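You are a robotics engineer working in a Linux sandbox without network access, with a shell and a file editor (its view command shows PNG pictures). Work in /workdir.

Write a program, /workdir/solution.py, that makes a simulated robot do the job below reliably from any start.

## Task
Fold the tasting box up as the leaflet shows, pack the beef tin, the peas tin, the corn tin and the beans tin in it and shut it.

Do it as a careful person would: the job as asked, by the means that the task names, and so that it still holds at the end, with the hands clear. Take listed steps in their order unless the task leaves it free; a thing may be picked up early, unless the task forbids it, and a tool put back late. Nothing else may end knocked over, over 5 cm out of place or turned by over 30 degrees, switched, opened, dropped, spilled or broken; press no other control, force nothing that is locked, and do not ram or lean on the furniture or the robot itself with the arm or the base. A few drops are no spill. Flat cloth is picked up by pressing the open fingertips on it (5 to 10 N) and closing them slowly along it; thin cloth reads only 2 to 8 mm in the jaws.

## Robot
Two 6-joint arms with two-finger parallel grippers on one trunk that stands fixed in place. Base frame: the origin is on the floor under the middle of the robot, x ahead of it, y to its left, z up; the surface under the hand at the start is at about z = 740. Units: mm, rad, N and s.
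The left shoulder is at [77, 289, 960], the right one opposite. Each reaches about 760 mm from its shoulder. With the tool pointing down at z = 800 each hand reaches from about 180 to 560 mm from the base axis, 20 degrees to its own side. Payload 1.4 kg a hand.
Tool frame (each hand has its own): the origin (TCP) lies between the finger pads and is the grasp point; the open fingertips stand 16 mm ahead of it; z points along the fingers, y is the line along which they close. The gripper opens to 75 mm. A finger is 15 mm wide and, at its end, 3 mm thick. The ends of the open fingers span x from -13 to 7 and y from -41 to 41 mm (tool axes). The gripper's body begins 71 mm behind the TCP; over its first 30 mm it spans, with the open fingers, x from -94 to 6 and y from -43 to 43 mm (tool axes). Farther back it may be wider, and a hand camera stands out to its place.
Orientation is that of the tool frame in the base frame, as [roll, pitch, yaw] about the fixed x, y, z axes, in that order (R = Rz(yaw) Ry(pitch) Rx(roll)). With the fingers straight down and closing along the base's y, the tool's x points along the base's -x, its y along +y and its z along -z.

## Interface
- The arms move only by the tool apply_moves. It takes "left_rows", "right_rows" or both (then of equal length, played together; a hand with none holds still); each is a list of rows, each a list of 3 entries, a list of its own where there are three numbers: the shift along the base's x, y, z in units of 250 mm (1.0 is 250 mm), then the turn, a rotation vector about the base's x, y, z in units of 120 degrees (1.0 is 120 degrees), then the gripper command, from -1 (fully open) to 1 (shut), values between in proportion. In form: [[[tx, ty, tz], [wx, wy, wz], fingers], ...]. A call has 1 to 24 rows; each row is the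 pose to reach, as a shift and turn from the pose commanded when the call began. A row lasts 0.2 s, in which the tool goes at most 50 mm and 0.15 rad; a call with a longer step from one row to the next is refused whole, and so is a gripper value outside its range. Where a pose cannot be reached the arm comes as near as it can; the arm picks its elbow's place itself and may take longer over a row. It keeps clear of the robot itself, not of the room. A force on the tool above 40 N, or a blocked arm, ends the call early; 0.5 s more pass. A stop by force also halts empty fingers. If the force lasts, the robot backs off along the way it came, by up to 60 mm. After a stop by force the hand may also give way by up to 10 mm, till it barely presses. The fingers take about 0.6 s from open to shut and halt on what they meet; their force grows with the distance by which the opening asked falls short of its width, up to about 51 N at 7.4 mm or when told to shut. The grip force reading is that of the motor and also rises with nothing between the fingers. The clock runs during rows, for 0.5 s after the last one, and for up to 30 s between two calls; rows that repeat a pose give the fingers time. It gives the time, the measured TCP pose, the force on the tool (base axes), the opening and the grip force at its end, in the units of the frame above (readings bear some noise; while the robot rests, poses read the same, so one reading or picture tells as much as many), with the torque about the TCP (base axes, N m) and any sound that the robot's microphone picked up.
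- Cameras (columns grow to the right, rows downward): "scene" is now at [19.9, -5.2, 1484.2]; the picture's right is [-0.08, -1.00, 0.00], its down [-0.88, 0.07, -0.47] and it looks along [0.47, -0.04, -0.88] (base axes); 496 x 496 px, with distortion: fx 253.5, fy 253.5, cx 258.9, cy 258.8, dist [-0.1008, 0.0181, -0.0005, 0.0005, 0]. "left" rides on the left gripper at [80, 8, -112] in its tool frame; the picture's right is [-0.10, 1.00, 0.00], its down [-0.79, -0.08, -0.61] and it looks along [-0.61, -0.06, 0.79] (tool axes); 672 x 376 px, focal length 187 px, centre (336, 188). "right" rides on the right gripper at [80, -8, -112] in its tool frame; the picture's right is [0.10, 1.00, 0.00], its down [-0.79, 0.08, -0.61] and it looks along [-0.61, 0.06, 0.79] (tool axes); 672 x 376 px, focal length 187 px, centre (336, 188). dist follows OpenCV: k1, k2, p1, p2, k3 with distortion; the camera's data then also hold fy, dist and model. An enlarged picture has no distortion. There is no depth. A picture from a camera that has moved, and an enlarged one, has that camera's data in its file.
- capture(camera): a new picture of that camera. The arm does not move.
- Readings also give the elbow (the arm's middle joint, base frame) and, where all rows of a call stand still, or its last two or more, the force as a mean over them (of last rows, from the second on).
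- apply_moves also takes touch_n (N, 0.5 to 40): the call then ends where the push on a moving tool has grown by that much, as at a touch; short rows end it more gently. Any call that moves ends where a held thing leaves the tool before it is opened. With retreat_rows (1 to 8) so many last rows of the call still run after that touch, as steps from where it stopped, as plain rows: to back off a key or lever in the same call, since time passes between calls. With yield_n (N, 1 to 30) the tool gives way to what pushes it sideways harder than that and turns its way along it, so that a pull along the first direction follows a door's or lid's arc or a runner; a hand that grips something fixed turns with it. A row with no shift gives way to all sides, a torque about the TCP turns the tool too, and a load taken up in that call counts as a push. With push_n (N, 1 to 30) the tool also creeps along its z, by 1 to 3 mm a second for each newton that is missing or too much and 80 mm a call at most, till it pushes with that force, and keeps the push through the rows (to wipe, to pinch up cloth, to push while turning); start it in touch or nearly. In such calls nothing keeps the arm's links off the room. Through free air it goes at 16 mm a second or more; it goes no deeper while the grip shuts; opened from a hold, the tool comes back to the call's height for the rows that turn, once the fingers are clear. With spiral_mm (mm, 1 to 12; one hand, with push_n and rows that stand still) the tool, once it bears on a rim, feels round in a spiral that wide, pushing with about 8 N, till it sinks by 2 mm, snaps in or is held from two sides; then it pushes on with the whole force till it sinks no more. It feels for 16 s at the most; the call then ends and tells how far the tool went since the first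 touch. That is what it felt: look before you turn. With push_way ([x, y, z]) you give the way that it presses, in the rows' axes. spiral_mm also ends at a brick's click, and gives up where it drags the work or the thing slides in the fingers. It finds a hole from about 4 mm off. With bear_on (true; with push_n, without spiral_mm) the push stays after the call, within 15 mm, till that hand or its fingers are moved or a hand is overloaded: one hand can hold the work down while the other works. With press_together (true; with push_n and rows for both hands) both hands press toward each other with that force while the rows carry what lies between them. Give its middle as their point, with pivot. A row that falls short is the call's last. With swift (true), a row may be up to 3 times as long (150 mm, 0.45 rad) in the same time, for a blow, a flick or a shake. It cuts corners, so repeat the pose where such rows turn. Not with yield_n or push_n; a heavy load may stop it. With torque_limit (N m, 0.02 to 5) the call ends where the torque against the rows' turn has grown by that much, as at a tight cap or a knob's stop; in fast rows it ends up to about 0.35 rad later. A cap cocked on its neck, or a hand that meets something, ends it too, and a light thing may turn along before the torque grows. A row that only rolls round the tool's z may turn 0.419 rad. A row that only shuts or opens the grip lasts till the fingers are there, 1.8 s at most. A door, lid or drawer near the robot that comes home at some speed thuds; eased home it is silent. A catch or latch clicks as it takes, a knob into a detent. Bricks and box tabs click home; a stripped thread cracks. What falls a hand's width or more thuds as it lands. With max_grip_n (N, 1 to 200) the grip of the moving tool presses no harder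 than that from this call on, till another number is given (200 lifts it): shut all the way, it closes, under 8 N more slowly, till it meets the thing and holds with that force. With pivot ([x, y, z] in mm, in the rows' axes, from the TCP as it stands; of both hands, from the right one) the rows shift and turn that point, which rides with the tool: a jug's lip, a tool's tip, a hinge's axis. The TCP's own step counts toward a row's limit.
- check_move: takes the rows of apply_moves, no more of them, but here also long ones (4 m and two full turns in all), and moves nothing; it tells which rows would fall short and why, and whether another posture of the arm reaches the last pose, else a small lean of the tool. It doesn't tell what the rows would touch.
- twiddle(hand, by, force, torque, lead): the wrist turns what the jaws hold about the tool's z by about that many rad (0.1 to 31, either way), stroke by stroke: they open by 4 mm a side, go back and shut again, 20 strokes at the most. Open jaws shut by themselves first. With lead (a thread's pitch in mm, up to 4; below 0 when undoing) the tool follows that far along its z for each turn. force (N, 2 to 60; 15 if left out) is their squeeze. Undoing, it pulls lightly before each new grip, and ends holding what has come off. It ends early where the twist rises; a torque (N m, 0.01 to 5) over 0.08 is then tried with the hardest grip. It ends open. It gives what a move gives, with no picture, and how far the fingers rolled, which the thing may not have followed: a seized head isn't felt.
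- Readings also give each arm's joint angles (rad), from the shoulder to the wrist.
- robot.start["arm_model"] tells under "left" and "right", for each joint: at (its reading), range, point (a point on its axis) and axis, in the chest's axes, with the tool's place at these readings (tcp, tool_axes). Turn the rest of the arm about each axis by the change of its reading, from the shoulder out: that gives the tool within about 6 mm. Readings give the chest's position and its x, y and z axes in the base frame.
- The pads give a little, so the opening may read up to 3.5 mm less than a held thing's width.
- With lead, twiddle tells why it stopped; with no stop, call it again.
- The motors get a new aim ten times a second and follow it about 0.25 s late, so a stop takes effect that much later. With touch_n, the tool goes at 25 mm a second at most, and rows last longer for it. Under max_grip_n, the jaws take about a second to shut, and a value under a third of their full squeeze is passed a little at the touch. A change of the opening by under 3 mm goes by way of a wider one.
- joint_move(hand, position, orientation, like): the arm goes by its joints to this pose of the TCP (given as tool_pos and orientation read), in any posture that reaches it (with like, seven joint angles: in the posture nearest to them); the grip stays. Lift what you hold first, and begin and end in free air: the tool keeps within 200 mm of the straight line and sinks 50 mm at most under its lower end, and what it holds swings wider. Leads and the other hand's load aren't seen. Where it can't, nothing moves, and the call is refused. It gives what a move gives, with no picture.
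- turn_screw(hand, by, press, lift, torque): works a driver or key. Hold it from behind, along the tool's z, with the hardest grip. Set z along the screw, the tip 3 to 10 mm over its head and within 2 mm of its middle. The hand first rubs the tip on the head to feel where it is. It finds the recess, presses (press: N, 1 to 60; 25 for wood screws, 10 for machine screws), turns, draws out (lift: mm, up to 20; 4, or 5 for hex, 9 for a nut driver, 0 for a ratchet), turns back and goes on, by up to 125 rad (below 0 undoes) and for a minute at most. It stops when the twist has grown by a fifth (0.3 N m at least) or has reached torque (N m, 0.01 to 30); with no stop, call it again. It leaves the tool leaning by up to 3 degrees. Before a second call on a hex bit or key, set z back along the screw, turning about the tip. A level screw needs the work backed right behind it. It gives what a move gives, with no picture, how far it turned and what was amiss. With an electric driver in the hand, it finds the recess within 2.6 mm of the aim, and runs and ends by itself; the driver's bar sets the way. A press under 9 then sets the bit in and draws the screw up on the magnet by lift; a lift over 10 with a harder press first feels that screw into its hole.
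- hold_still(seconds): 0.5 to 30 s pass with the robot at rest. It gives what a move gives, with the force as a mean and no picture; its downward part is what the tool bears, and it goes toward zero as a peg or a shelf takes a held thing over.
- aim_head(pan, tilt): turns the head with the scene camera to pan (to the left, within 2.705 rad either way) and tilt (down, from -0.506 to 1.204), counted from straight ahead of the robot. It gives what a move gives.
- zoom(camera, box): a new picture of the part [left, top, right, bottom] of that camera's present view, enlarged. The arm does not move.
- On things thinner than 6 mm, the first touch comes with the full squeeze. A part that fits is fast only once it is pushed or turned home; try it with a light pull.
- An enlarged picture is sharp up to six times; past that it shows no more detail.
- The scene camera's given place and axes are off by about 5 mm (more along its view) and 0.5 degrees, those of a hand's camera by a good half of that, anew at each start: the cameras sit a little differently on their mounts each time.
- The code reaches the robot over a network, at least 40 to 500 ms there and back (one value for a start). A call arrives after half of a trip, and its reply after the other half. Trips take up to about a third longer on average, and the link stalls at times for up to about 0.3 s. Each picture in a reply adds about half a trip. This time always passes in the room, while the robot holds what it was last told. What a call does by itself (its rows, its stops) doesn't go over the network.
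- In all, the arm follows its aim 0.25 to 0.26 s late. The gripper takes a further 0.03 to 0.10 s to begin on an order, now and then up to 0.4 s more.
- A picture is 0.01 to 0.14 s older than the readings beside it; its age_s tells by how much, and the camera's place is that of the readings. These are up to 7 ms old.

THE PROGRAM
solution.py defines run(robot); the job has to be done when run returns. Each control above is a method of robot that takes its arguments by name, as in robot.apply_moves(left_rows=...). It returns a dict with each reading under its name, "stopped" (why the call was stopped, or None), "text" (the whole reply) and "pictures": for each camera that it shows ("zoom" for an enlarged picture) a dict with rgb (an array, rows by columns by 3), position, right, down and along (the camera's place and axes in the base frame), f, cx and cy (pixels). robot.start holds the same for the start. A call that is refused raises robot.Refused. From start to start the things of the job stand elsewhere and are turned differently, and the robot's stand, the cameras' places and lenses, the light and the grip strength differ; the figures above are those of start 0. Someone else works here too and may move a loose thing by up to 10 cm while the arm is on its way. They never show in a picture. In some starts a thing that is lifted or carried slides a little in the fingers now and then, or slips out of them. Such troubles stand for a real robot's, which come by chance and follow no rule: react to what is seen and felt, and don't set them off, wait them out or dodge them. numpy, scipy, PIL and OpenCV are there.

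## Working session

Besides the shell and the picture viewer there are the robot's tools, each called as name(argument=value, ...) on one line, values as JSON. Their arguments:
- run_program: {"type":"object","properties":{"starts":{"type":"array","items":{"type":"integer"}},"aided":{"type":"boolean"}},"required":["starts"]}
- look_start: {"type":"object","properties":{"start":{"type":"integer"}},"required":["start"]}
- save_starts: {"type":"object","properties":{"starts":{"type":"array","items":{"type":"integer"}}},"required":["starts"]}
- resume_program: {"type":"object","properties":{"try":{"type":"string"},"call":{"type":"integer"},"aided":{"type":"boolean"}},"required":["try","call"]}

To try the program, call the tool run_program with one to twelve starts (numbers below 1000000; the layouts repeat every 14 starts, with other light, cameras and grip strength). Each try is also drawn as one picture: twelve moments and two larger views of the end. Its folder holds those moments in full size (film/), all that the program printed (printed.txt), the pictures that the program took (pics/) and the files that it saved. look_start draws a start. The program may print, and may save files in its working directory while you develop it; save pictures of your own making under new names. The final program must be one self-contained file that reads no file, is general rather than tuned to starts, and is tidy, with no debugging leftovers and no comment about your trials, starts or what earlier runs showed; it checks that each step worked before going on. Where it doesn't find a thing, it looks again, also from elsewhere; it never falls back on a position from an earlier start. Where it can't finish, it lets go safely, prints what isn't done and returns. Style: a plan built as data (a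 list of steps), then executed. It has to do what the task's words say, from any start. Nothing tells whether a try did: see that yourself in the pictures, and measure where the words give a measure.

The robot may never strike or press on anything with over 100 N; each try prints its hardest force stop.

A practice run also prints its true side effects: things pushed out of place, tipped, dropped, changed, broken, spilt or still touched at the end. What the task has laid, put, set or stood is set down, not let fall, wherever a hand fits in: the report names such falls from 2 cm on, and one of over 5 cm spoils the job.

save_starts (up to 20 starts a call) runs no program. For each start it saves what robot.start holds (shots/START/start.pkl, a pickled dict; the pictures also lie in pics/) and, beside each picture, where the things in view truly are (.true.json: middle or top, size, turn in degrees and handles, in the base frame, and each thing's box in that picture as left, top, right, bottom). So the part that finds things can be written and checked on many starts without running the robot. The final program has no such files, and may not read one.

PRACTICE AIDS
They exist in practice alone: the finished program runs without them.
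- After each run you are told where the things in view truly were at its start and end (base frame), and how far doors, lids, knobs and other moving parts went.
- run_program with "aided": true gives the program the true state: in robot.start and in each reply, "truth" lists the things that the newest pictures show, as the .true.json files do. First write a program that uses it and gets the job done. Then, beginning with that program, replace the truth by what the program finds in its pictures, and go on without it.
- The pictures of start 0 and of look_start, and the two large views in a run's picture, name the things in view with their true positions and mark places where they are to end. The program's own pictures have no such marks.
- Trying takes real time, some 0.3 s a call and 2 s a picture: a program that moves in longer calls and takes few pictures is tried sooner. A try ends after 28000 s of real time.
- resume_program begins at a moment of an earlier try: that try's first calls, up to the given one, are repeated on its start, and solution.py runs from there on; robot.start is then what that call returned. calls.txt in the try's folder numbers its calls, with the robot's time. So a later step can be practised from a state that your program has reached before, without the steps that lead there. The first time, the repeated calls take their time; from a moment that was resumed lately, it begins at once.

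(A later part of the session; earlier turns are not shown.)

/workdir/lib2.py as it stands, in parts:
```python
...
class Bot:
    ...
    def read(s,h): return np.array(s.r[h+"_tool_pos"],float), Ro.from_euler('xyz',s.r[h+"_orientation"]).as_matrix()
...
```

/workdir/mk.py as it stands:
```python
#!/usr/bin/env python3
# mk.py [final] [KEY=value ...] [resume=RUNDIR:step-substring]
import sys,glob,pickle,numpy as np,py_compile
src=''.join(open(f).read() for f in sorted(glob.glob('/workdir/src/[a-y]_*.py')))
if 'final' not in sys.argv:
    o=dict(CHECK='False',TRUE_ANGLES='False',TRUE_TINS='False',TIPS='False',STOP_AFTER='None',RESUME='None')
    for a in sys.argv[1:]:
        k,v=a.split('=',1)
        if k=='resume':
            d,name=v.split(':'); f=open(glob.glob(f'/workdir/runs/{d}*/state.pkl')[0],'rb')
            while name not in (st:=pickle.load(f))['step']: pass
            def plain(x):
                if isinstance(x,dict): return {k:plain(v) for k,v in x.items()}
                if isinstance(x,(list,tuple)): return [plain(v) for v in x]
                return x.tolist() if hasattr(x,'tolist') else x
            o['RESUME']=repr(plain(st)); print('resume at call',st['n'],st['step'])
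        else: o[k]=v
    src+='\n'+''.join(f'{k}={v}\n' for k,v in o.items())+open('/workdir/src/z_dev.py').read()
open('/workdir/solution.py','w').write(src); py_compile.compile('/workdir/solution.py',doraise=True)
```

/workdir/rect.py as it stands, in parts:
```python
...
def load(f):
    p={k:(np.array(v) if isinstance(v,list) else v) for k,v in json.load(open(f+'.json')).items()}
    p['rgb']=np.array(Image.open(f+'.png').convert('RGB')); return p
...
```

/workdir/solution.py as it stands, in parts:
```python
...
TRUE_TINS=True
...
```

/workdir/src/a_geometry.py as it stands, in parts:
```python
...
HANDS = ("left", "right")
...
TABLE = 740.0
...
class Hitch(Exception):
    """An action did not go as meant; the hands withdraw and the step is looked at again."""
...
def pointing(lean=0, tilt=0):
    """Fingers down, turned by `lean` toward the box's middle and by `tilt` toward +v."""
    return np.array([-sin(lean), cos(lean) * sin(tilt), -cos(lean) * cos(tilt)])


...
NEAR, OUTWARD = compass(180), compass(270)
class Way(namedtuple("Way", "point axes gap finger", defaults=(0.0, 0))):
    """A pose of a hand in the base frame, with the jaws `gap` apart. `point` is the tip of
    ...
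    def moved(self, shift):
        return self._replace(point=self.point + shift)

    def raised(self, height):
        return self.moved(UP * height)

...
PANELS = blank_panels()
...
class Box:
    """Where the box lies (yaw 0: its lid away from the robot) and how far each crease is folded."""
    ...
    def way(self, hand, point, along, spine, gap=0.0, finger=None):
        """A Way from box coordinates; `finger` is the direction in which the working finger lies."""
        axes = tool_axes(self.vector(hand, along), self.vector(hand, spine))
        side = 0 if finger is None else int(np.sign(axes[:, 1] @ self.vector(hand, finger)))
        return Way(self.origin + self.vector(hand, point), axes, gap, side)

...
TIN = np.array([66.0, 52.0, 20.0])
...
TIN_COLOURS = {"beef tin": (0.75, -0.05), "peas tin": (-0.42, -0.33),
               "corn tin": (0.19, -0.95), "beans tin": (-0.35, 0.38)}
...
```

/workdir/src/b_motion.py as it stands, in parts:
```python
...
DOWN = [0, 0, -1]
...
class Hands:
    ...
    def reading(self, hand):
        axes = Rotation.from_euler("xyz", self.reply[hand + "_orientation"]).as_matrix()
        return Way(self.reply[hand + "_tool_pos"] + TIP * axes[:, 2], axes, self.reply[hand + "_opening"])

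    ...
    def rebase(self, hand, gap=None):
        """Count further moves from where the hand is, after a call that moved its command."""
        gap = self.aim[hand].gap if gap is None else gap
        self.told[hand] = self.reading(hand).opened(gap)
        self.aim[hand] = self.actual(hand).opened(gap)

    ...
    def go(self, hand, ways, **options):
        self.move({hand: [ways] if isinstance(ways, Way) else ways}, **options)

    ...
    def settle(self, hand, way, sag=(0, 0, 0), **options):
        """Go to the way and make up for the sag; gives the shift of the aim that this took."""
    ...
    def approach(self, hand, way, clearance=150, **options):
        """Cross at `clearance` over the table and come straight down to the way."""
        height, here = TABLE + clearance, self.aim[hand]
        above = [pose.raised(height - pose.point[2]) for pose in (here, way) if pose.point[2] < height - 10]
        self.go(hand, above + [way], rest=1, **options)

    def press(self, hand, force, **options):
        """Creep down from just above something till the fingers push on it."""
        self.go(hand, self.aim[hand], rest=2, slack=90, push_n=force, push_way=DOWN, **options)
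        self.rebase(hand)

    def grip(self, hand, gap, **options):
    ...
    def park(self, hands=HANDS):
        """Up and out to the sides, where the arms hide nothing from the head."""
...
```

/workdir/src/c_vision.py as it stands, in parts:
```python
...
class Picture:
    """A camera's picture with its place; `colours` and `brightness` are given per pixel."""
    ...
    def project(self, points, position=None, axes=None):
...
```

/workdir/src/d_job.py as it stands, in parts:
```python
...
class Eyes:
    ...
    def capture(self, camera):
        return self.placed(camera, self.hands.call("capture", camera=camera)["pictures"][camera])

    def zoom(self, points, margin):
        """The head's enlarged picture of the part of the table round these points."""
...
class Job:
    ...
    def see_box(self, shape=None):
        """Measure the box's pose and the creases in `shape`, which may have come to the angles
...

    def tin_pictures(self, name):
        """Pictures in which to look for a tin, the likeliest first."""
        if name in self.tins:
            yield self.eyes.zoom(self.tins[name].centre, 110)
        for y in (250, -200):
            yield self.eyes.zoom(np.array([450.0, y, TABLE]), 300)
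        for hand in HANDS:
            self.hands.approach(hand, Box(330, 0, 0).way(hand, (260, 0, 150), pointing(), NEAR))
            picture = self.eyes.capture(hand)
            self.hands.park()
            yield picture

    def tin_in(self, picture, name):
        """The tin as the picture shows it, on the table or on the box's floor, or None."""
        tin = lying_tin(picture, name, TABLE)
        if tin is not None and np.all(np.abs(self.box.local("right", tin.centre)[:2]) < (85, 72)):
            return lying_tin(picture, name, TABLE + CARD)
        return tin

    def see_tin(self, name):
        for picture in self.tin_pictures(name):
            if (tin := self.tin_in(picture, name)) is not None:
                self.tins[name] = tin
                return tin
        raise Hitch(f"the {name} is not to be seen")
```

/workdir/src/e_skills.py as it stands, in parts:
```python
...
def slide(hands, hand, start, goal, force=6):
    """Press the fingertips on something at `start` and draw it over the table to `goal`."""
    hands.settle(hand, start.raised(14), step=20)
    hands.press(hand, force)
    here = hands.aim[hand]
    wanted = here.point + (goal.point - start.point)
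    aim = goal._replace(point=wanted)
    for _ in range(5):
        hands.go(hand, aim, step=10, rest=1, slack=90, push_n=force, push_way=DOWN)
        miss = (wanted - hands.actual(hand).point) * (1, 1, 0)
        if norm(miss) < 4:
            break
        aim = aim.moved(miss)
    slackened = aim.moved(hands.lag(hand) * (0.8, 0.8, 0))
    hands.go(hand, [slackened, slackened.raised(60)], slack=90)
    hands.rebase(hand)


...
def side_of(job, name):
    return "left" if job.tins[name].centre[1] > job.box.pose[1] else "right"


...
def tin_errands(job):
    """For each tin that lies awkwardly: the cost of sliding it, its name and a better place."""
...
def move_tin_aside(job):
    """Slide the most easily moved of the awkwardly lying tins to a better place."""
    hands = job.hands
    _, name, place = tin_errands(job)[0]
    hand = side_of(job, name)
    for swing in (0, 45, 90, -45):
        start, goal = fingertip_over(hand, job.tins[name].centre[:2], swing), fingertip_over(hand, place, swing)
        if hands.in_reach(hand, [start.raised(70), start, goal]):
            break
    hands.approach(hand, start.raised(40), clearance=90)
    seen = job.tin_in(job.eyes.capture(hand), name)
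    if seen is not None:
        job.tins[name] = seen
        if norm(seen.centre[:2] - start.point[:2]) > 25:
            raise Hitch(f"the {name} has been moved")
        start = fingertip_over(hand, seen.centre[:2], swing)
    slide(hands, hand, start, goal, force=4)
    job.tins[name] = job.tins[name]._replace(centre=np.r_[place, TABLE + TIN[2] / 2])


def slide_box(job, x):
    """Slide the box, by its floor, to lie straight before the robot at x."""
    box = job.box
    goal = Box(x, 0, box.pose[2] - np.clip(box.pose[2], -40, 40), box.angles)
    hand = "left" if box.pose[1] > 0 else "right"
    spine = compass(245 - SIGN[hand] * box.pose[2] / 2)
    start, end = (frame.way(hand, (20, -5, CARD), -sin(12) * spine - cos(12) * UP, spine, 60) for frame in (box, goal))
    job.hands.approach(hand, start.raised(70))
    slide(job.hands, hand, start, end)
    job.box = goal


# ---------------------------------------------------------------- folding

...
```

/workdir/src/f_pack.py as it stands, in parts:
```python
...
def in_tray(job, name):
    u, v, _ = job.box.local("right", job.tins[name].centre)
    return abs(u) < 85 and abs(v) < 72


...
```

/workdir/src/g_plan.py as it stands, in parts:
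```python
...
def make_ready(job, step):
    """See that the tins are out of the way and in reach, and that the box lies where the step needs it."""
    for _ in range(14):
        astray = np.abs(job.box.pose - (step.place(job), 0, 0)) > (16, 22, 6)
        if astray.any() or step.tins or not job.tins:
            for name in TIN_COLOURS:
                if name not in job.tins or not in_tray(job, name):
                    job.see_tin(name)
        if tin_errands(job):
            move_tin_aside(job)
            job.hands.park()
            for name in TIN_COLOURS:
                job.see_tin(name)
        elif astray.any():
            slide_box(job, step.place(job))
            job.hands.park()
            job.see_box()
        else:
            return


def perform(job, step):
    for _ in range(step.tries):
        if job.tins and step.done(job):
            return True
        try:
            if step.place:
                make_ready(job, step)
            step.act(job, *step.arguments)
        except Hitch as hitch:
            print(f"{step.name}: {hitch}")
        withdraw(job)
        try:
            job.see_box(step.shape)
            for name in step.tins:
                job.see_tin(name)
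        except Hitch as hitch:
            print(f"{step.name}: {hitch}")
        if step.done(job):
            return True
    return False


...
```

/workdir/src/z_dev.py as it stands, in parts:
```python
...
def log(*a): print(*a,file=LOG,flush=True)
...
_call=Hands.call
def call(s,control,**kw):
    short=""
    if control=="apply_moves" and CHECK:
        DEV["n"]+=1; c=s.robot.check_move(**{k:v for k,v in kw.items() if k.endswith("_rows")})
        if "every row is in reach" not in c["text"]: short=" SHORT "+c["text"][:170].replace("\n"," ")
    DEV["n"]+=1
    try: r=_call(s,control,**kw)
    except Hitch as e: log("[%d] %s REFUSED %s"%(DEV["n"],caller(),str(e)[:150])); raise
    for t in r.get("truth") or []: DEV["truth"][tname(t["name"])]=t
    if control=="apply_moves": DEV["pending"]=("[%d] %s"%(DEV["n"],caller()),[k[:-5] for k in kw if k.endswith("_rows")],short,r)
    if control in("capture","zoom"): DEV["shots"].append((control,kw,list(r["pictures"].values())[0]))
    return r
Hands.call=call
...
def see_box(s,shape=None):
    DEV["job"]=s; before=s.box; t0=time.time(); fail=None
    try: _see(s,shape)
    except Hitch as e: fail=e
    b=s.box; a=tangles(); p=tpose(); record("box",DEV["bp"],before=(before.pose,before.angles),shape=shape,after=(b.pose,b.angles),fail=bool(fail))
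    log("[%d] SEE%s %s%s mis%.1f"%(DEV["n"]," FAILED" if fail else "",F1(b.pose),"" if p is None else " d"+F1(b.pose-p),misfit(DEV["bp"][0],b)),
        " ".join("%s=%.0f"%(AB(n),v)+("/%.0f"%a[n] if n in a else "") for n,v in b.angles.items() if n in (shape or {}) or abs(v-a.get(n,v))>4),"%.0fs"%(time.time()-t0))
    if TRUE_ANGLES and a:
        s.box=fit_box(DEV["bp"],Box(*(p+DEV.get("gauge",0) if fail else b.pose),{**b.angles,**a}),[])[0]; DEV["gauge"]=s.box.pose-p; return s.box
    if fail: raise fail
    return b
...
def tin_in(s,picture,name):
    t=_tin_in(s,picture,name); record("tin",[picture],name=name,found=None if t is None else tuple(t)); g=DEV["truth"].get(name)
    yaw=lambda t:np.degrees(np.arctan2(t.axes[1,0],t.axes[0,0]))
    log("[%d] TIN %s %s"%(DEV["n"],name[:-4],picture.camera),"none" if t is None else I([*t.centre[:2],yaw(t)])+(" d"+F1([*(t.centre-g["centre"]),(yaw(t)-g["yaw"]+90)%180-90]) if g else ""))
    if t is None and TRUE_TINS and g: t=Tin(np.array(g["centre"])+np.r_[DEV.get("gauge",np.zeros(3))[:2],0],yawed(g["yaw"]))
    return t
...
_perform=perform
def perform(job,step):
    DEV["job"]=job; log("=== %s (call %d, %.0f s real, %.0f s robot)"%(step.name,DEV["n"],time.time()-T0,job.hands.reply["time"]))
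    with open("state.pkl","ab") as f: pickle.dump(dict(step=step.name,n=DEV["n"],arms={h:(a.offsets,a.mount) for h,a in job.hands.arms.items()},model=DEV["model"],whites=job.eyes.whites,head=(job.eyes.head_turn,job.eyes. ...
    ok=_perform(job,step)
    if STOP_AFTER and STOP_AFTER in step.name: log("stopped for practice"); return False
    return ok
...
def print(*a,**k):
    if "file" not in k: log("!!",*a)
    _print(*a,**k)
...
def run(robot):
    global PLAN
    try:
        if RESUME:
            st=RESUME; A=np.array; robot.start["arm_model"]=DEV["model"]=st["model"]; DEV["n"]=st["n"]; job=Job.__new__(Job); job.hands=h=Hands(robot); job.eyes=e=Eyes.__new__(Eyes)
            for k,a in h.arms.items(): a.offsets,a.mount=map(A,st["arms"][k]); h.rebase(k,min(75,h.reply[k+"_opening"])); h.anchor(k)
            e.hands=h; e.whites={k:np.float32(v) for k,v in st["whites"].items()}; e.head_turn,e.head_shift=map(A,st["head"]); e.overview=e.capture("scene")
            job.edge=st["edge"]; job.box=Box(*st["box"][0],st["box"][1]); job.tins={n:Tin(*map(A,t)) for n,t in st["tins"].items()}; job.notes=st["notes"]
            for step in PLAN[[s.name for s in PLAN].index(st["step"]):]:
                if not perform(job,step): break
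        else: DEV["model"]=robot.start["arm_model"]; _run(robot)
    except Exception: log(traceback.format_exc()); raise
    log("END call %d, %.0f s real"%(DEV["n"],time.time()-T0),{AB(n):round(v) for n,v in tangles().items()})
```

```bash
cd /workdir; mkdir -p data; for s in 0 10; do cp runs/060_start$s/rec.pkl data/rec060_$s.pkl; done; wc runs/060_start*/log.txt; ls -la runs/060_start0; head -c 9000 runs/060_start0/log.txt
```

```text
  305  2346 18556 runs/060_start0/log.txt
  301  2306 18203 runs/060_start10/log.txt
  606  4652 36759 total
total 51764
drwxr-xr-x  4 agent agent     4096 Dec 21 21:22 .
drwxr-xr-x 62 agent agent     4096 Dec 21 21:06 ..
-rw-r--r--  1 agent agent    11569 Jan  1  1970 calls.txt
drwxr-xr-x  2 agent agent     4096 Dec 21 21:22 film
-rw-r--r--  1 agent agent  1081812 Jan  1  1970 film.png
-rw-r--r--  1 agent agent    18556 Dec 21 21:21 log.txt
drwxr-xr-x  2 agent agent    12288 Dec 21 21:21 pics
-rw-r--r--  1 agent agent      416 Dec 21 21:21 printed.txt
-rw-r--r--  1 agent agent 51760824 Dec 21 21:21 rec.pkl
-rw-r--r--  1 agent agent    78737 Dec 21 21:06 solution.py
-rw-r--r--  1 agent agent     5873 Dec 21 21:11 state.pkl
[2] park:423 l p[-428,-155,181] e[2,-5,1] F[1,-2,-1] o75 r p[431,-152,179] e[1,-2,-1] F[-2,-1,1] o75 | box[467,-88,-34]
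=== take the bearings of the hands (call 6, 13 s real, 6 s robot)
[7] SEE [471.5,-92.5,-33.2] d[4.5,-4.5,0.8] mis0.5  5s
[9] take_beari:881 l p[-101,-153,103] e[-1,-2,3] F[0,0,1] o75 |
[12] take_beari:881 l p[-36,-121,63] e[0,0,3] F[-1,-1,2] o75 |
[15] take_beari:881 l p[41,-143,81] e[2,1,1] F[-1,-5,0] o75 |
[18] take_beari:881 l p[-98,-95,62] e[1,1,2] F[0,1,0] o75 |
[21] take_beari:881 l p[-160,-46,57] e[-3,-1,-3] F[-2,6,-1] o75 |
[24] take_beari:881 l p[-90,-4,126] e[0,-3,-4] F[0,5,0] o75 |
[27] take_beari:881 l p[-50,-64,115] e[2,-4,-5] F[1,3,-1] o75 |
[30] take_beari:881 l p[-34,-106,61] e[-1,1,1] F[-1,-5,0] o75 |
[33] take_beari:881 l p[38,-165,78] e[-4,1,-2] F[1,5,-2] o75 |
[36] take_beari:881 l p[17,-149,68] e[0,-2,-2] F[1,3,-1] o75 |
[39] take_beari:881 l p[58,-205,60] e[3,0,0] F[0,1,0] o75 |
[42] take_beari:881 l p[-22,-222,58] e[-2,-4,-2] F[1,2,-1] o75 |
[45] take_beari:881 l p[-15,-118,70] e[-1,0,0] F[0,-4,0] o75 |
[48] take_beari:881 l p[-158,-262,69] e[1,0,-1] F[0,4,-2] o75 |
[51] take_beari:881 l p[-219,-204,79] e[1,1,-1] F[2,-4,1] o75 |
[54] park:423 l p[-317,-472,179] e[-1,0,-1] F[-2,1,0] o75 |
[57] take_beari:881 r p[103,-19,98] e[2,1,-2] F[0,0,2] o75 |
[60] take_beari:881 r p[50,-65,60] e[2,1,0] F[0,1,2] o75 |
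[63] take_beari:881 r p[39,-144,79] e[1,-1,-1] F[0,0,-2] o75 |
[66] take_beari:881 r p[50,2,63] e[-1,1,3] F[3,-3,0] o75 |
[69] take_beari:881 r p[30,76,63] e[3,0,3] F[0,-1,1] o75 |
[72] take_beari:881 r p[-37,30,126] e[3,-2,-4] F[-4,3,-1] o75 |
[75] take_beari:881 r p[0,-31,117] e[2,-4,-3] F[-3,0,0] o75 |
[78] take_beari:881 r p[33,-61,61] e[-1,2,1] F[4,-1,0] o75 |
[81] take_beari:881 r p[59,-154,76] e[1,1,-4] F[0,0,-2] o75 |
[84] take_beari:881 r p[52,-127,69] e[2,-2,-1] F[-3,0,0] o75 |
[87] take_beari:881 r p[87,-188,62] e[-1,-5,2] F[3,0,1] o75 |
[90] take_beari:881 r p[133,-120,59] e[2,-1,-1] F[-2,0,-2] o75 |
[93] take_beari:881 r p[36,-84,71] e[0,2,1] F[2,-3,0] o75 |
[96] take_beari:881 r p[222,-11,69] e[-4,-2,-1] F[-2,2,-2] o75 |
[99] take_beari:881 r p[196,69,81] e[-3,1,1] F[2,-3,-1] o75 |
[102] park:423 r p[405,2,181] e[1,2,1] F[0,2,-1] o75 |
CAL used 14 blank d [12.4,11.6,1.7] l off[-1.0,0.2,0.3,-1.4,1.9,0.7] mount[-1.3,1.9,2.3] r off[1.5,-0.4,0.3,-4.4,-0.4,-0.6] mount[-0.5,-1.4,-1.5] 19s
[107] calibrate:1626 l p[-124,-253,151] e[1,-1,1] F[0,-2,-1] o75 |
[110] park:423 l p[-319,-472,178] e[-3,0,-2] F[3,-2,-1] o75 |
[113] calibrate:1626 r p[124,-89,150] e[-1,-2,0] F[4,-1,-1] o75 |
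[116] park:423 r p[403,-1,181] e[-1,0,1] F[1,-2,0] o75 |
[120] SEE [480.4,-76.4,-32.2] d[13.4,11.6,1.8] mis0.7  2s
=== fold up the right side (call 120, 272 s real, 148 s robot)
[121] TIN beef scene [397,230,70] d[7.0,10.0,0.0,-1.0]
[122] TIN peas scene [541,231,-19] d[8.0,12.2,0.0,1.0]
[123] TIN corn scene none
[124] TIN beans scene none
[127] move_tin_a:976 l p[-291,-112,64] e[1,1,4] F[-1,0,2] o0 |
[128] TIN peas left [540,234,-20] d[7.0,15.0,0.0,0.5]
[130] slide:896 l p[-294,-115,37] e[1,0,3] F[2,-3,1] o0 |
[132] slide:896 l p[-295,-114,35] e[0,1,4] F[0,0,1] o0 |
[134] slide:897 l p[-294,-115,31] e[1,0,-1] F[0,-1,1] o0 |
[136] slide:902 l p[-325,-191,11] e[-1,2,-20] F[-1,2,0] o0 |
[138] slide:908 l p[-328,-188,66] e[-4,3,-25] F[0,0,-2] o0 |
[140] park:423 l p[-303,-468,182] e[2,-3,2] F[-2,1,0] o0 |
[142] TIN beef scene [398,229,72] d[7.5,8.8,0.0,1.0]
[143] TIN peas scene [530,248,-10] d[5.5,12.5,0.0,3.0]
[144] TIN corn scene [291,-221,44] d[17.2,7.0,0.0,2.5]
[145] TIN beans scene [425,-269,24] d[18.2,10.2,0.0,2.0]
[146] TIN beef scene [398,229,72] d[7.5,8.8,0.0,1.0]
[147] TIN peas scene [530,248,-9] d[5.0,12.5,0.0,4.0]
[148] TIN corn scene [291,-221,44] d[17.2,7.0,0.0,2.5]
[149] TIN beans scene [425,-268,26] d[17.8,10.5,0.0,3.5]
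[152] move_tin_a:976 l p[-303,-131,63] e[-1,0,3] F[0,1,2] o0 |
[153] TIN peas left [531,250,-11] d[6.0,14.2,0.0,2.0]
[155] slide:896 l p[-303,-133,37] e[0,-1,3] F[-2,1,0] o0 |
[157] slide:896 l p[-303,-131,35] e[1,-1,3] F[3,-5,1] o0 |
[159] slide:897 l p[-304,-130,31] e[0,0,0] F[0,-1,2] o0 |
[161] slide:902 l p[-324,-191,14] e[0,1,-17] F[-1,3,-1] o0 |
[163] slide:908 l p[-326,-188,71] e[-2,3,-20] F[0,1,-2] o0 |
[165] park:423 l p[-305,-465,185] e[0,0,5] F[-2,1,1] o0 |
[167] TIN beef scene [398,229,72] d[7.5,8.8,0.0,1.0]
[168] TIN peas scene [530,248,-10] d[5.5,12.5,0.0,3.0]
[169] TIN corn scene [291,-221,44] d[17.2,7.0,0.0,2.5]
[170] TIN beans scene [425,-268,26] d[17.8,10.5,0.0,3.5]
[171] TIN beef scene [398,229,72] d[7.5,8.8,0.0,1.0]
[172] TIN peas scene [530,248,-9] d[5.0,12.5,0.0,4.0]
[173] TIN corn scene [291,-221,44] d[17.2,7.0,0.0,2.5]
[174] TIN beans scene [425,-268,26] d[17.8,10.5,0.0,3.5]
[177] move_tin_a:976 l p[-298,-132,63] e[3,-1,3] F[0,0,1] o0 |
[178] TIN peas left [531,251,-12] d[6.0,15.0,0.0,0.5]
[180] slide:896 l p[-300,-132,35] e[4,-1,1] F[0,0,1] o0 |
[182] slide:896 l p[-304,-130,34] e[2,1,1] F[2,-5,0] o0 |
[184] slide:897 l p[-304,-131,30] e[3,0,-3] F[0,-2,2] o0 |
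[186] slide:902 l p[-326,-190,14] e[-2,2,-16] F[0,1,1] o0 |
[188] slide:908 l p[-328,-188,68] e[-3,2,-22] F[0,1,-2] o0 |
[190] park:423 l p[-307,-466,184] e[-2,-1,4] F[-2,1,0] o0 |
[192] TIN beef scene [398,229,72] d[7.5,8.8,0.0,1.0]
[193] TIN peas scene [520,260,-12] d[5.8,13.0,0.0,3.0]
[194] TIN corn scene [291,-221,44] d[17.2,7.0,0.0,2.5]
[195] TIN beans scene [425,-268,26] d[17.8,10.5,0.0,3.5]
[196] TIN beef scene [398,229,72] d[7.5,8.8,0.0,1.0]
[197] TIN peas scene [519,260,-11] d[5.2,12.5,0.0,4.0]
[198] TIN corn scene [291,-221,44] d[17.2,7.0,0.0,2.5]
[199] TIN beans scene [425,-268,26] d[17.8,10.5,0.0,3.5]
[202] move_tin_a:976 l p[-303,-147,63] e[2,-1,3] F[1,-1,2] o0 |
[203] TIN peas left [520,261,-14] d[6.5,14.2,0.0,1.0]
[205] slide:896 l p[-306,-144,36] e[1,2,2] F[1,1,1] o0 |
[207] slide:896 l p[-306,-147,32] e[2,0,0] F[-1,4,-1] o0 |
[209] slide:896 l p[-306,-147,33] e[2,0,-1] F[2,-1,-1] o0 |
[211] slide:897 l p[-307,-148,30] e[2,-1,-3] F[-1,0,2] o0 |
[213] slide:902 l p[-325,-192,18] e[-1,2,-13] F[0,0,-1] o0 |
[215] slide:908 l p[-326,-188,75] e[-2,5,-16] F[-1,0,-2] o0 |
[217] park:423 l p[-304,-464,184] e[1,1,4] F[-2,1,0] o0 |
[219] TIN beef scene [398,229,72] d[7.5,8.8,0.0,1.0]
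[220] TIN peas scene [520,260,-12] d[5.8,13.0,0.0,3.0]
[221] TIN corn scene [291,-221,44] d[17.2,7.0,0.0,2.5]
[222] TIN beans scene [425,-268,26] d[17.8,10.5,0.0,3.5]
[223] TIN beef scene [398,229,72] d[7.5,8.8,0.0,1.0]
[224] TIN peas scene [519,260,-11] d[5.2,12.5,0.0,4.0]
[225] TIN corn scene [291,-221,44] d[17.2,7.0,0.0,2.5]
[226] TIN beans scene [425,-268,26] d[17.8,10.5,0.0,3.5]
[229] move_tin_a:976 l p[-304,-144,63] e[1,2,3] F[0,0,1] o0 |
[230] TIN peas left [520,260,-15] d[5.5,13.0,0.0,0.0]
[232] slide:896 l p[-305,-146,36] e[1,0,2] F[2,-2,1] o0 |
[234] slide:896 l p[-306,-147,34] e[0,0,1] F[0,-2,1] o0 |
[236] slide:897 l p[-306,-147,30] e[0,0,-3] F[0,-1,2] o0 |
[238] slide:902 l p[-325,-191,17] e[-1,2,-13] F[-2,2,0] o0 |
[240] slide:908 l p[-328,-187,71] e[-3,5,-18] F[0,1,-1] o0 |
[242] park:423 l p[-303,-466,186] e[2,-1,6] F[-2,2,0] o0 |
[244] TIN beef scene [398,229,72] d[7.5,8.8,0.0,1.0]
[245] TIN peas scene [520,260,-12] d[5.8,13.0,0.0,3.0]
[246] TIN corn scene [291,-221,44] d[17.2,7.0,0.0,2.5]
[247] TIN beans scene [425,-268,26] d[17.8,10.5,0.0,3.5]
[248] TIN beef scene [398,229,72] d[7.5,8.8,0.0,1.0]
[249] TIN peas scene [519,260,-11] d[5.2,12.5,0.0,4.0]
[250] TIN corn scene [291,-221,44] d[17.2,7.0,0.0,2.5]
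[251] TIN beans scene [425,-268,26] d[17.8,10.5,0.0,3.5]
[254] move_tin_a:976 l p[-304,-149,60] e[1,-3,0] F[0,1,0] o0 |
[255] TIN peas left [520,261,-15] d[6.0,13.8,0.0,0.0]
[257] slide:896 l p[-306,-147,37] e[0,0,3] F[0,0,1] o0 |
[259] slide:896 l p[-306,-147,34] e[0,0,2] F[2,-4,2] o0 |
[261] slide:897 l p[-306,-146,30] e[0,0,-2] F[0,0,1] o0 |
[263] slide:902 l p[-323,-191,16] e[1,2,-14] F[-2,4,2] o0 |
[265] slide:908 l p[-325,-188,72] e[-3,3,-18] F[0,1,-1] o0 |
[267] park:423 l p[-304,-465,184] e[2,0,4] F[-1,1,1] o0 |
[269] TIN beef scene [398,229,72] d[7.5,8.8,0.0,1.0]
[270] TIN peas scene [516,264,-11] d[5.0,13.0,0.0,3.0]
[271] TIN corn scene [291,-221,44] d[17.2,7.0,0.0,2.5]
[272] TIN beans scene [425,-268,26] d[17.8,10.5,0.0,3.5]
[273] TIN beef scene [398,229,72] d[7.5,8.8,0.0,1.0]
[274] TIN peas scene [516,263,-10] d[4.5,12.2,0.0,4.0]
[275] TIN corn scene [291,-221,44] d[17.2,7.0,0.0,2.5]
[276] TIN beans scene [425,-268,26] d[17.8,10.5,0.0,3.5]
[279] move_tin_a:976 r p[225,-81,59] e[2,2,-1] F[0,0,1] o0 |
[280] TIN corn right [291,-221,42] d[17.0,7.0,0.0,1.0]
[282] slide:896 r p[225,-82,34] e[2,1,0] F[1,0,1] o0 |
[284] slide:896 r p[224,-83,34] e[2,0,-1] F[1,-1,1] o0 |
[286] slide:897 r p[223,-83,30] e[1,0,-4] F[0,0,2] o0 |
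[288] slide:902 r p[303,13,7] e[1,-1,-24] F[0,-1,2] o0 |
[290] slide:908 r p[303,19,62] e[-1,6,-28] F[0,0,-2] o0 |
[292] park:423 r p[420,-9,179] e[-2,-3,-1] F[-1,0,-2] o0 |
[294] TIN beef scene [398,229,72] d[7.5,8.8,0.0,1.0]
[295] TIN peas scene [516,264,-10] d[4.8,
```

```bash
cd /workdir; grep -v "TIN\|take_beari" runs/060_start0/log.txt | tail -62; echo; grep -v "take_beari" runs/060_start10/log.txt | head -40; grep -n "push_n" lib2.py st*.py | head -20
```

```text
[388] park:423 r p[423,-10,180] e[1,-3,0] F[0,3,0] o0 |
[400] move_tin_a:976 r p[226,-84,63] e[3,-1,3] F[0,0,0] o0 |
[403] slide:896 r p[224,-83,36] e[2,0,2] F[1,2,2] o0 |
[405] slide:896 r p[224,-83,33] e[2,1,1] F[2,-2,1] o0 |
[407] slide:897 r p[223,-83,29] e[2,1,-3] F[-1,0,1] o0 |
[409] slide:902 r p[304,13,6] e[0,-1,-23] F[0,-3,2] o0 |
[411] slide:908 r p[301,18,62] e[-3,5,-27] F[1,-1,-1] o0 |
[413] park:423 r p[417,-8,182] e[-5,-2,2] F[0,1,-1] o0 |
[425] move_tin_a:976 r p[224,-83,61] e[1,0,1] F[0,0,2] o0 |
[428] slide:896 r p[224,-84,34] e[1,0,0] F[1,0,1] o0 |
[430] slide:897 r p[224,-84,29] e[1,0,-5] F[1,1,2] o0 |
[432] slide:902 r p[304,12,5] e[0,-2,-23] F[0,-2,1] o0 |
[434] slide:908 r p[302,14,61] e[-2,1,-27] F[0,0,-1] o0 |
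[436] park:423 r p[417,-6,185] e[-5,0,5] F[-1,2,1] o0 |
[448] move_tin_a:976 r p[223,-82,64] e[0,1,4] F[0,0,1] o0 |
[451] slide:896 r p[223,-83,35] e[0,1,1] F[0,0,2] o0 |
[453] slide:897 r p[222,-83,29] e[-1,1,-5] F[1,0,1] o0 |
[455] slide:902 r p[303,14,6] e[0,0,-23] F[1,0,1] o0 |
[457] slide:908 r p[300,20,63] e[-3,6,-27] F[-1,0,-1] o0 |
[459] park:423 r p[425,-9,181] e[3,-2,1] F[0,1,-1] o0 |
[466] hold_down:1005 l p[-29,-11,63] e[1,4,3] F[-1,-2,1] o0 |
[468] hold_down:1006 l p[-29,-16,18] e[0,-1,3] F[0,-4,1] o0 |
[470] hold_down:1007 l p[-29,-19,1] e[1,-4,-14] F[-1,4,6] o0 |
[471] SEE [480.7,-76.1,-32.3] d[13.7,11.9,1.7] mis0.6  2s
[473] fold_flap:1034 r p[131,3,20] e[3,3,-1] F[-1,0,2] o38 |
[475] caught_edg:1026 r p[128,1,5] e[3,1,0] F[1,0,3] o38 |
[477] caught_edg:1027 r p[108,-2,1] e[57,-2,-3] F[19,1,7] o40 |
[479] caught_edg:1029 r p[107,-2,7] e[55,-2,-10] F[16,3,-2] o39 | RS=6
[481] caught_edg:1029 r p[106,-2,14] e[54,-2,-9] F[13,1,-4] o39 | RS=14 box[468,-86,-34]
[483] caught_edg:1029 r p[104,-2,21] e[52,-2,-9] F[14,3,-2] o39 | RS=22
[485] caught_edg:1029 r p[57,1,42] e[5,1,6] F[0,1,-1] o38 | RS=8
[487] fold_flap:1041 r p[127,3,57] e[2,3,10] F[-2,3,-1] o38 |
[489] SEE [480.9,-75.1,-32.6] d[12.9,11.9,1.4] mis0.5 RS=11/8 3s
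[491] caught_edg:1026 r p[127,0,6] e[2,0,1] F[1,0,1] o38 |
[493] caught_edg:1027 r p[107,-4,2] e[55,-4,-3] F[19,0,4] o40 |
[495] caught_edg:1029 r p[105,-3,11] e[54,-3,-6] F[13,4,-1] o39 | RS=17
[497] caught_edg:1029 r p[104,-3,17] e[52,-3,-7] F[14,3,-1] o39 | RS=24
[499] caught_edg:1029 r p[101,-3,23] e[49,-3,-6] F[13,1,-1] o39 | RS=33
[501] caught_edg:1029 r p[95,-3,31] e[44,-3,-5] F[11,3,3] o39 | RS=44
[503] caught_edg:1029 r p[74,-3,43] e[22,-3,2] F[4,2,-1] o38 | RS=78
[505] fold_flap:1048 r p[67,-3,46] e[19,-3,4] F[7,-3,-3] o38 | RS=88
[507] fold_flap:1048 r p[51,-3,42] e[12,-3,8] F[5,-2,2] o28 | RS=118
[509] fold_flap:1048 r p[45,-3,37] e[7,-3,12] F[3,1,3] o20 | RS=132
[511] fold_flap:1055 r p[44,-2,35] e[3,-2,13] F[0,1,4] o20 | RS=136 RFE=-2
[513] fold_flap:1055 r p[43,-2,34] e[-1,-2,14] F[0,2,6] o20 | RS=138 RBE=-6 RFE=-6
[515] fold_flap:1055 r p[43,-1,33] e[-4,-1,16] F[-1,2,6] o20 | RBE=-9 RFE=-9
[517] fold_flap:1055 r p[44,0,32] e[-7,0,17] F[-1,2,7] o20 | RS=140 RBE=-12 RFE=-12
[519] fold_flap:1055 r p[45,0,31] e[-9,0,18] F[-1,1,7] o20 | RBE=-13 RFE=-13
[521] fold_flap:1055 r p[46,0,30] e[-9,0,20] F[0,0,7] o20 |
[523] fold_flap:1055 r p[46,0,29] e[-11,0,22] F[0,-1,10] o20 |
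[525] fold_flap:1055 r p[46,-1,28] e[-13,-1,23] F[1,1,13] o20 | RS=143 RBE=-17 RFE=-17
[527] fold_flap:1055 r p[45,0,27] e[-14,0,24] F[0,-1,13] o20 | RBE=-21 RFE=-21
[529] fold_flap:1055 r p[45,0,26] e[-15,0,26] F[0,0,12] o20 | RS=146 RBE=-25 RFE=-25
[531] fold_flap:1055 r p[45,0,25] e[-17,0,26] F[0,0,13] o20 | RBE=-28 RFE=-28
[533] fold_flap:1057 r p[100,4,90] e[-2,4,6] F[0,0,-2] o20 | RS=86 RBE=-10 RFE=-10
[535] withdraw:1476 r p[108,4,112] e[-3,4,8] F[0,-1,-1] o20 |
[537] withdraw:1476 l p[-36,-17,81] e[1,7,-22] F[0,1,-1] o0 |
[539] park:423 l p[-303,-459,161] e[-2,9,-19] F[-1,2,0] o0 r p[422,-4,191] e[-2,0,11] F[0,2,0] o20 |
[542] SEE [481.4,-74.6,-32.4] d[13.4,11.4,1.6] mis0.7 RS=85/86 RFE=-8/-10 RBE=-8/-10 5s
stopped for practice
!! Not done: fold up the right side; fold up the left side; fold in the right front ear; fold in the right back ear; fold in the left front ear; fold in the left back ear; raise the front wall; roll the inner wall down into its slots; fold the lid's right wing; fold the lid's left wing; raise the back wall; fold the tuck flap; pack the beef tin; pack the peas tin; pack the corn tin; pack the beans tin; shut the lid
END call 542, 912 s real {'RS': 86, 'RBE': -10, 'RFE': -10, 'RW': 0, 'LFE': 0, 'IW': 0, 'WT': 0, 'FW': 0, 'LS': 0, 'LBE': 0, 'BW': 0, 'LW': 0, 'LID': 0, 'TK': 0}

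[2] park:423 l p[-431,-152,182] e[-1,-2,2] F[1,-2,0] o75 r p[425,-149,181] e[-5,1,1] F[0,1,1] o75 | box[403,40,4]
=== take the bearings of the hands (call 6, 12 s real, 6 s robot)
[7] SEE [407.2,37.5,4.0] d[4.2,-2.5,0.0] mis1.1  5s
[54] park:423 l p[-404,-128,178] e[-1,1,-2] F[-2,2,-1] o75 |
[102] park:423 r p[456,-187,179] e[1,2,-1] F[1,0,-1] o75 |
CAL used 15 blank d [-3.4,2.5,0.1] l off[0.2,0.4,0.2,0.6,1.9,0.2] mount[-1.6,0.6,0.7] r off[0.9,0.5,-0.4,0.5,1.5,1.9] mount[2.3,1.0,-3.1] 19s
[107] calibrate:1626 l p[-118,-71,150] e[-1,-2,0] F[-1,-2,-1] o75 |
[110] park:423 l p[-404,-127,181] e[-2,3,1] F[1,-3,-1] o75 |
[113] calibrate:1626 r p[180,-91,150] e[-1,-1,0] F[2,-3,-1] o75 |
[116] park:423 r p[457,-190,178] e[1,0,-2] F[-1,-2,-1] o75 |
[120] SEE [400.1,42.8,4.1] d[-2.9,2.8,0.1] mis0.7  1s
=== fold up the right side (call 120, 248 s real, 128 s robot)
[121] TIN beef scene [212,258,86] d[-2.0,1.5,0.0,-2.0]
[122] TIN peas scene [485,296,18] d[-3.0,3.5,0.0,4.0]
[123] TIN corn scene none
[124] TIN beans scene none
[127] move_tin_a:976 r p[228,-75,62] e[0,0,2] F[1,0,1] o0 |
[128] TIN beans right [345,-190,21] d[0.0,3.2,0.0,0.0]
[130] slide:896 r p[229,-73,35] e[1,-1,1] F[1,0,1] o0 |
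[132] slide:897 r p[228,-73,31] e[0,-1,-3] F[0,-1,2] o0 |
[134] slide:902 r p[277,-83,20] e[-1,-2,-11] F[-1,2,-1] o0 |
[136] slide:908 r p[276,-77,77] e[-2,6,-14] F[-1,0,-1] o0 |
[138] park:423 r p[461,-189,182] e[0,-5,2] F[0,0,-2] o0 |
[140] TIN beef scene [212,259,88] d[-1.5,2.0,0.0,0.0]
[141] TIN peas scene [483,294,16] d[-5.0,2.2,0.0,2.5]
[142] TIN corn scene [229,-270,122] d[0.0,1.5,0.0,1.0]
[143] TIN beans scene [344,-190,20] d[-0.8,3.5,0.0,-1.0]
[144] TIN beef scene [212,259,88] d[-1.5,2.0,0.0,0.0]
[145] TIN peas scene [482,294,17] d[-5.5,2.5,0.0,3.0]
[146] TIN corn scene [229,-270,-58] d[0.0,1.8,0.0,1.0]
[147] TIN beans scene [344,-190,22] d[-0.5,3.0,0.0,1.0]
[150] move_tin_a:976 r p[229,-72,62] e[1,0,2] F[0,-1,2] o0 |
[151] TIN beans right [345,-189,22] d[0.0,3.8,0.0,0.5]
[153] slide:896 r p[228,-72,36] e[1,0,2] F[1,-1,3] o0 |
[155] slide:896 r p[228,-72,34] e[1,0,2] F[1,0,2] o0 |
[157] slide:897 r p[228,-71,30] e[1,0,-2] F[0,1,1] o0 |
[159] slide:902 r p[278,-82,19] e[0,-2,-11] F[0,2,-1] o0 |
[161] slide:908 r p[277,-78,76] e[-2,4,-14] F[-1,0,-1] o0 |
[163] park:423 r p[461,-185,182] e[0,-1,2] F[0,-1,-1] o0 |
[165] TIN beef scene [212,259,88] d[-1.5,2.0,0.0,0.0]
lib2.py:150:        s.go(h,s.here(h),rest=2,push_n=n,push_way=[0,0,-1],bear_on=True); s.sync(h)
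st.py:8:        r=b.go(h,T(-38,-2),step=6,push_n=4,push_way=[0,0,-1]); b.show("push",h)
st2.py:13:        b.go(h,T(-depth,-2),step=6,push_n=4,push_way=[0,0,-1])
st2.py:53:        b.go(h,T(-depth,-2),step=6,push_n=4,push_way=[0,0,-1])
st2.py:62:    b.go(h,[T(8,8),T(8,-2)],step=8); b.go(h,T(-20,-2),step=6,push_n=4,push_way=[0,0,-1]); b.show("in",h)
st3.py:32:        b.go(h,T(-depth,-2),step=6,push_n=4,push_way=[0,0,-1])
st3.py:56:    b.go(h,pose(a,top+8,az),base=True,rest=2,push_n=5,push_way=[0,0,-1]); b.show("on",h)
st3.py:57:    b.go(h,pose(c,top+8,az),base=True,step=10,rest=2,push_n=5,push_way=[0,0,-1]); b.show("dragged",h)
st3.py:65:        b.go(h,T(e-depth,-2),step=6,push_n=4,push_way=[0,0,-1])
st3.py:87:    b.go(g,[way(g,(38,-27,90),Z(25),(0,-1,0)),way(g,(38,-27,28),Z(25),(0,-1,0))],rest=1); b.go(g,b.here(g),rest=2,push_n=18,push_way=[0,0,-1],bear_on=True); b.sync(g); b.boxframe()
st4.py:4:    b.go(g,[w(90),w(38)],rest=1); b.go(g,b.here(g),rest=2,push_n=18,push_way=[0,0,-1],bear_on=True); b.sync(g); b.boxframe()
st5.py:2:    b.go(g,[shift(w,[0,0,up]),w],rest=1); b.go(g,b.here(g),rest=2,push_n=n,push_way=[0,0,-1],bear_on=True); b.sync(g)
```

```bash
cd /workdir; cat > off.py <<'E'
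# offline helpers
import pickle,glob,numpy as np,cv2
src=''.join(open(f).read() for f in sorted(glob.glob('/workdir/src/[a-y]_*.py')))
exec(src,globals())
np.set_printoptions(precision=1,suppress=True,linewidth=170)
def recs(path,kinds=None):
    out=[]
    with open(path,'rb') as f:
        while True:
            try: r=pickle.load(f)
            except EOFError: break
            if kinds is None or r['kind'] in kinds: out.append(r)
    return out
def pic(d):
    p=Picture({**d['shot'],'rgb':cv2.imdecode(d['jpg'],1)}); p.colours-=d['white']; p.position,p.axes=d['position'],d['axes']
    p.clear=np.unpackbits(d['clear'])[:p.brightness.size].reshape(p.brightness.shape).astype(np.float32); p.camera=d['camera']; p.shot=d['shot']; return p
def tpose(r):
    b=r['truth']['tasting box']; return np.array([*b['centre'][:2],(b['yaw']+270)%360-180])
def tangles(r): return {n:t['now'] for n,t in r['truth'].items() if 'now' in t and n in PANELS}
E
cat > t11.py <<'E'
from off import *
ims=[]
for s in (0,10):
    for r in recs(f'data/rec060_{s}.pkl',['tips']):
        p=pic(r['pics'][0]); tool=Way(*r['tool']); im=cv2.imdecode(r['pics'][0]['jpg'],1).copy()
        for sg in (1,-1):
            for y in (tool.gap/2,tool.gap/2+3):
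                q=p.project(tool.point+tool.axes@np.array([6.7,sg*y,0])); cv2.circle(im,tuple(q.round().astype(int).tolist()),2,(255,0,0),-1)
        ims.append(im); print(im.shape,p.focal,tool.gap)
cv2.imwrite('/tmp/v.png',np.vstack([np.hstack(ims[:2]),np.hstack(ims[2:])])[...,::-1])
E
python3 t11.py
```

```text
(376, 672, 3) [828.7 828.7] 75.3
(376, 672, 3) [828.7 828.7] 75.0
(376, 672, 3) [828.7 828.7] 75.1
(376, 672, 3) [828.7 828.7] 75.2
```

View /tmp/v.png

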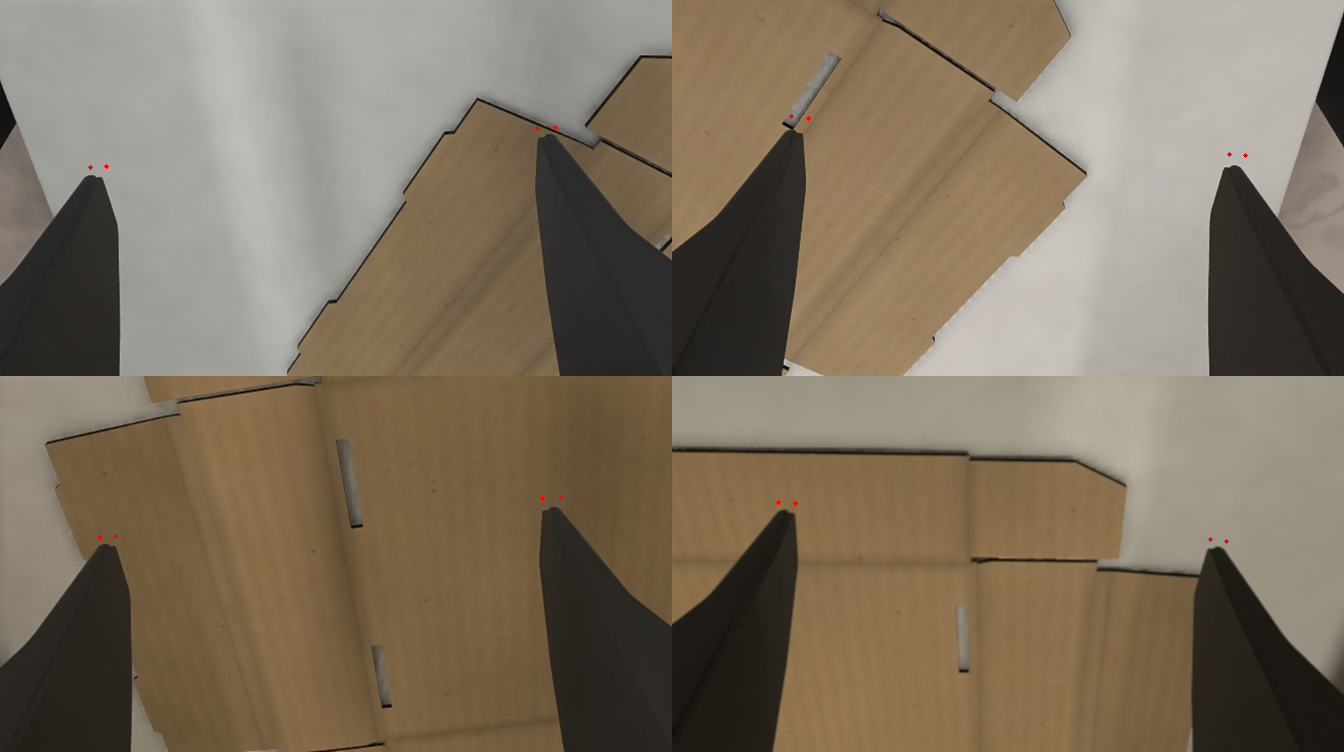

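```bash
cd /workdir; python3 - <<'E'
import re
def sub(path,a,b,n=1):
    s=open(path).read(); assert a in s,(path,a); open(path,'w').write(s.replace(a,b) if n==0 else s.replace(a,b,n))
sub('src/b_motion.py','''        """Creep down from just above something till the fingers push on it."""
        self.go(hand, self.aim[hand], rest=2, slack=90, push_n=force, push_way=DOWN, **options)
        self.rebase(hand)
''','''        """Creep down from just above something till the fingers push on it and sink no more."""
        for _ in range(4):
            height = self.reading(hand).point[2]
            self.go(hand, self.aim[hand], rest=3 if force > 10 else 8, slack=90, push_n=force, push_way=DOWN, **options)
            self.rebase(hand)
            if force > 10 or height - self.reading(hand).point[2] < 5:
                return
''')
s=open('src/d_job.py').read()
a=s.index('    def tin_pictures'); b=s.index('    def tin_in(')
s=s[:a]+'''    def tin_pictures(self, missing):
        """Pictures in which to look for the tins that are still missing, the likeliest first."""
        for sign in (1, -1):
            places = [self.tins[name].centre for name in missing if name in self.tins]
            if places := [place for place in places if sign * place[1] > 0]:
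                yield self.eyes.zoom(np.array(places), 110)
        for y in (250, -200):
            yield self.eyes.zoom(np.array([450.0, y, TABLE]), 300)
        for hand in HANDS:
            self.hands.approach(hand, Box(330, 0, 0).way(hand, (260, 0, 150), pointing(), NEAR))
            picture = self.eyes.capture(hand)
            self.hands.park()
            yield picture

'''+s[b:]
a=s.index('    def see_tin(')
s=s[:a]+'''    def see_tins(self, names):
        missing = list(names)
        pictures = self.tin_pictures(missing)
        while missing:
            if (picture := next(pictures, None)) is None:
                raise Hitch(f"the {missing[0]} is not to be seen")
            for name in list(missing):
                if (tin := self.tin_in(picture, name)) is not None:
                    self.tins[name] = tin
                    missing.remove(name)

'''
open('src/d_job.py','w').write(s)
sub('src/e_skills.py','''    hands.settle(hand, start.raised(14), step=20)
    hands.press(hand, force)
''','''    sag = hands.settle(hand, start.raised(12), step=20)
    hands.go(hand, start.moved(sag).raised(1), step=4)
    hands.press(hand, force)
''')
sub('src/e_skills.py','''    job.tins[name] = job.tins[name]._replace(centre=np.r_[place, TABLE + TIN[2] / 2])
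''','''    job.tins[name] = job.tins[name]._replace(centre=np.r_[place, TABLE + TIN[2] / 2])
    hands.park()
    job.see_tins([other for other in job.tins if side_of(job, other) == hand and not in_tray(job, other)])
''')
sub('src/e_skills.py','''    job.box = goal
''','''    job.box = goal
    job.hands.park()
    job.see_box()
''')
s=open('src/g_plan.py').read()
a=s.index('    for _ in range(14):'); b=s.index('def perform')
s=s[:a]+'''    def astray():
        return np.any(np.abs(job.box.pose - (step.place(job), 0, 0)) > (16, 22, 6))

    if astray() or step.tins or not job.tins:
        job.see_tins([name for name in TIN_COLOURS if name not in job.tins or not in_tray(job, name)])
    for _ in range(10):
        if tin_errands(job):
            move_tin_aside(job)
        elif astray():
            slide_box(job, step.place(job))
        else:
            return
    raise Hitch("the box and the tins will not stay where they are slid")


'''+s[b:]
s=s.replace('''            for name in step.tins:
                job.see_tin(name)
''','''            job.see_tins(step.tins)
''')
open('src/g_plan.py','w').write(s)
sub('src/z_dev.py','''    ok=_perform(job,step)''','''    ok=_perform(job,step._replace(tries=min(step.tries,TRIES)))''')
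sub('src/z_dev.py','''    log("[%d] TIN %s %s"''','''    if t is not None or picture.camera!="scene": log("[%d] TIN %s %s"''')
sub('src/z_dev.py','''    if t is None and TRUE_TINS and g: t=''','''    if t is None and TRUE_TINS and g and picture.camera!="scene": t=''')
sub('mk.py',"TIPS='False',","TIPS='False',TRIES='9',")
sub('src/z_dev.py','''    if control in("capture","zoom"): DEV["shots"].append((control,kw,list(r["pictures"].values())[0]))
''','''    if kw.get("push_n") and DEV.setdefault("texts",0)<3: DEV["texts"]+=1; log("TEXT",r["text"][:400].replace("\\n"," / "))
''')
sub('src/z_dev.py','''    try: r=_call(s,control,**kw)
''','''    t0=time.time()
    try: r=_call(s,control,**kw); DEV.setdefault("spent",{}); DEV["spent"][control]=DEV["spent"].get(control,0)+time.time()-t0
''')
sub('src/z_dev.py','''    log("END call''','''    log("spent",{k:round(v) for k,v in DEV["spent"].items()},"cpu %.0f"%time.process_time())
    log("END call''')
E
./mk.py CHECK=True TRUE_ANGLES=True TRUE_TINS=True TRIES=2
(nohup sh -c 'for i in $(seq 1 40); do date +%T; top -b -n1 | sed -n "3p;8,14p"; sleep 30; done' > /tmp/top.log 2>&1 &)
```

```text
(no output)
```

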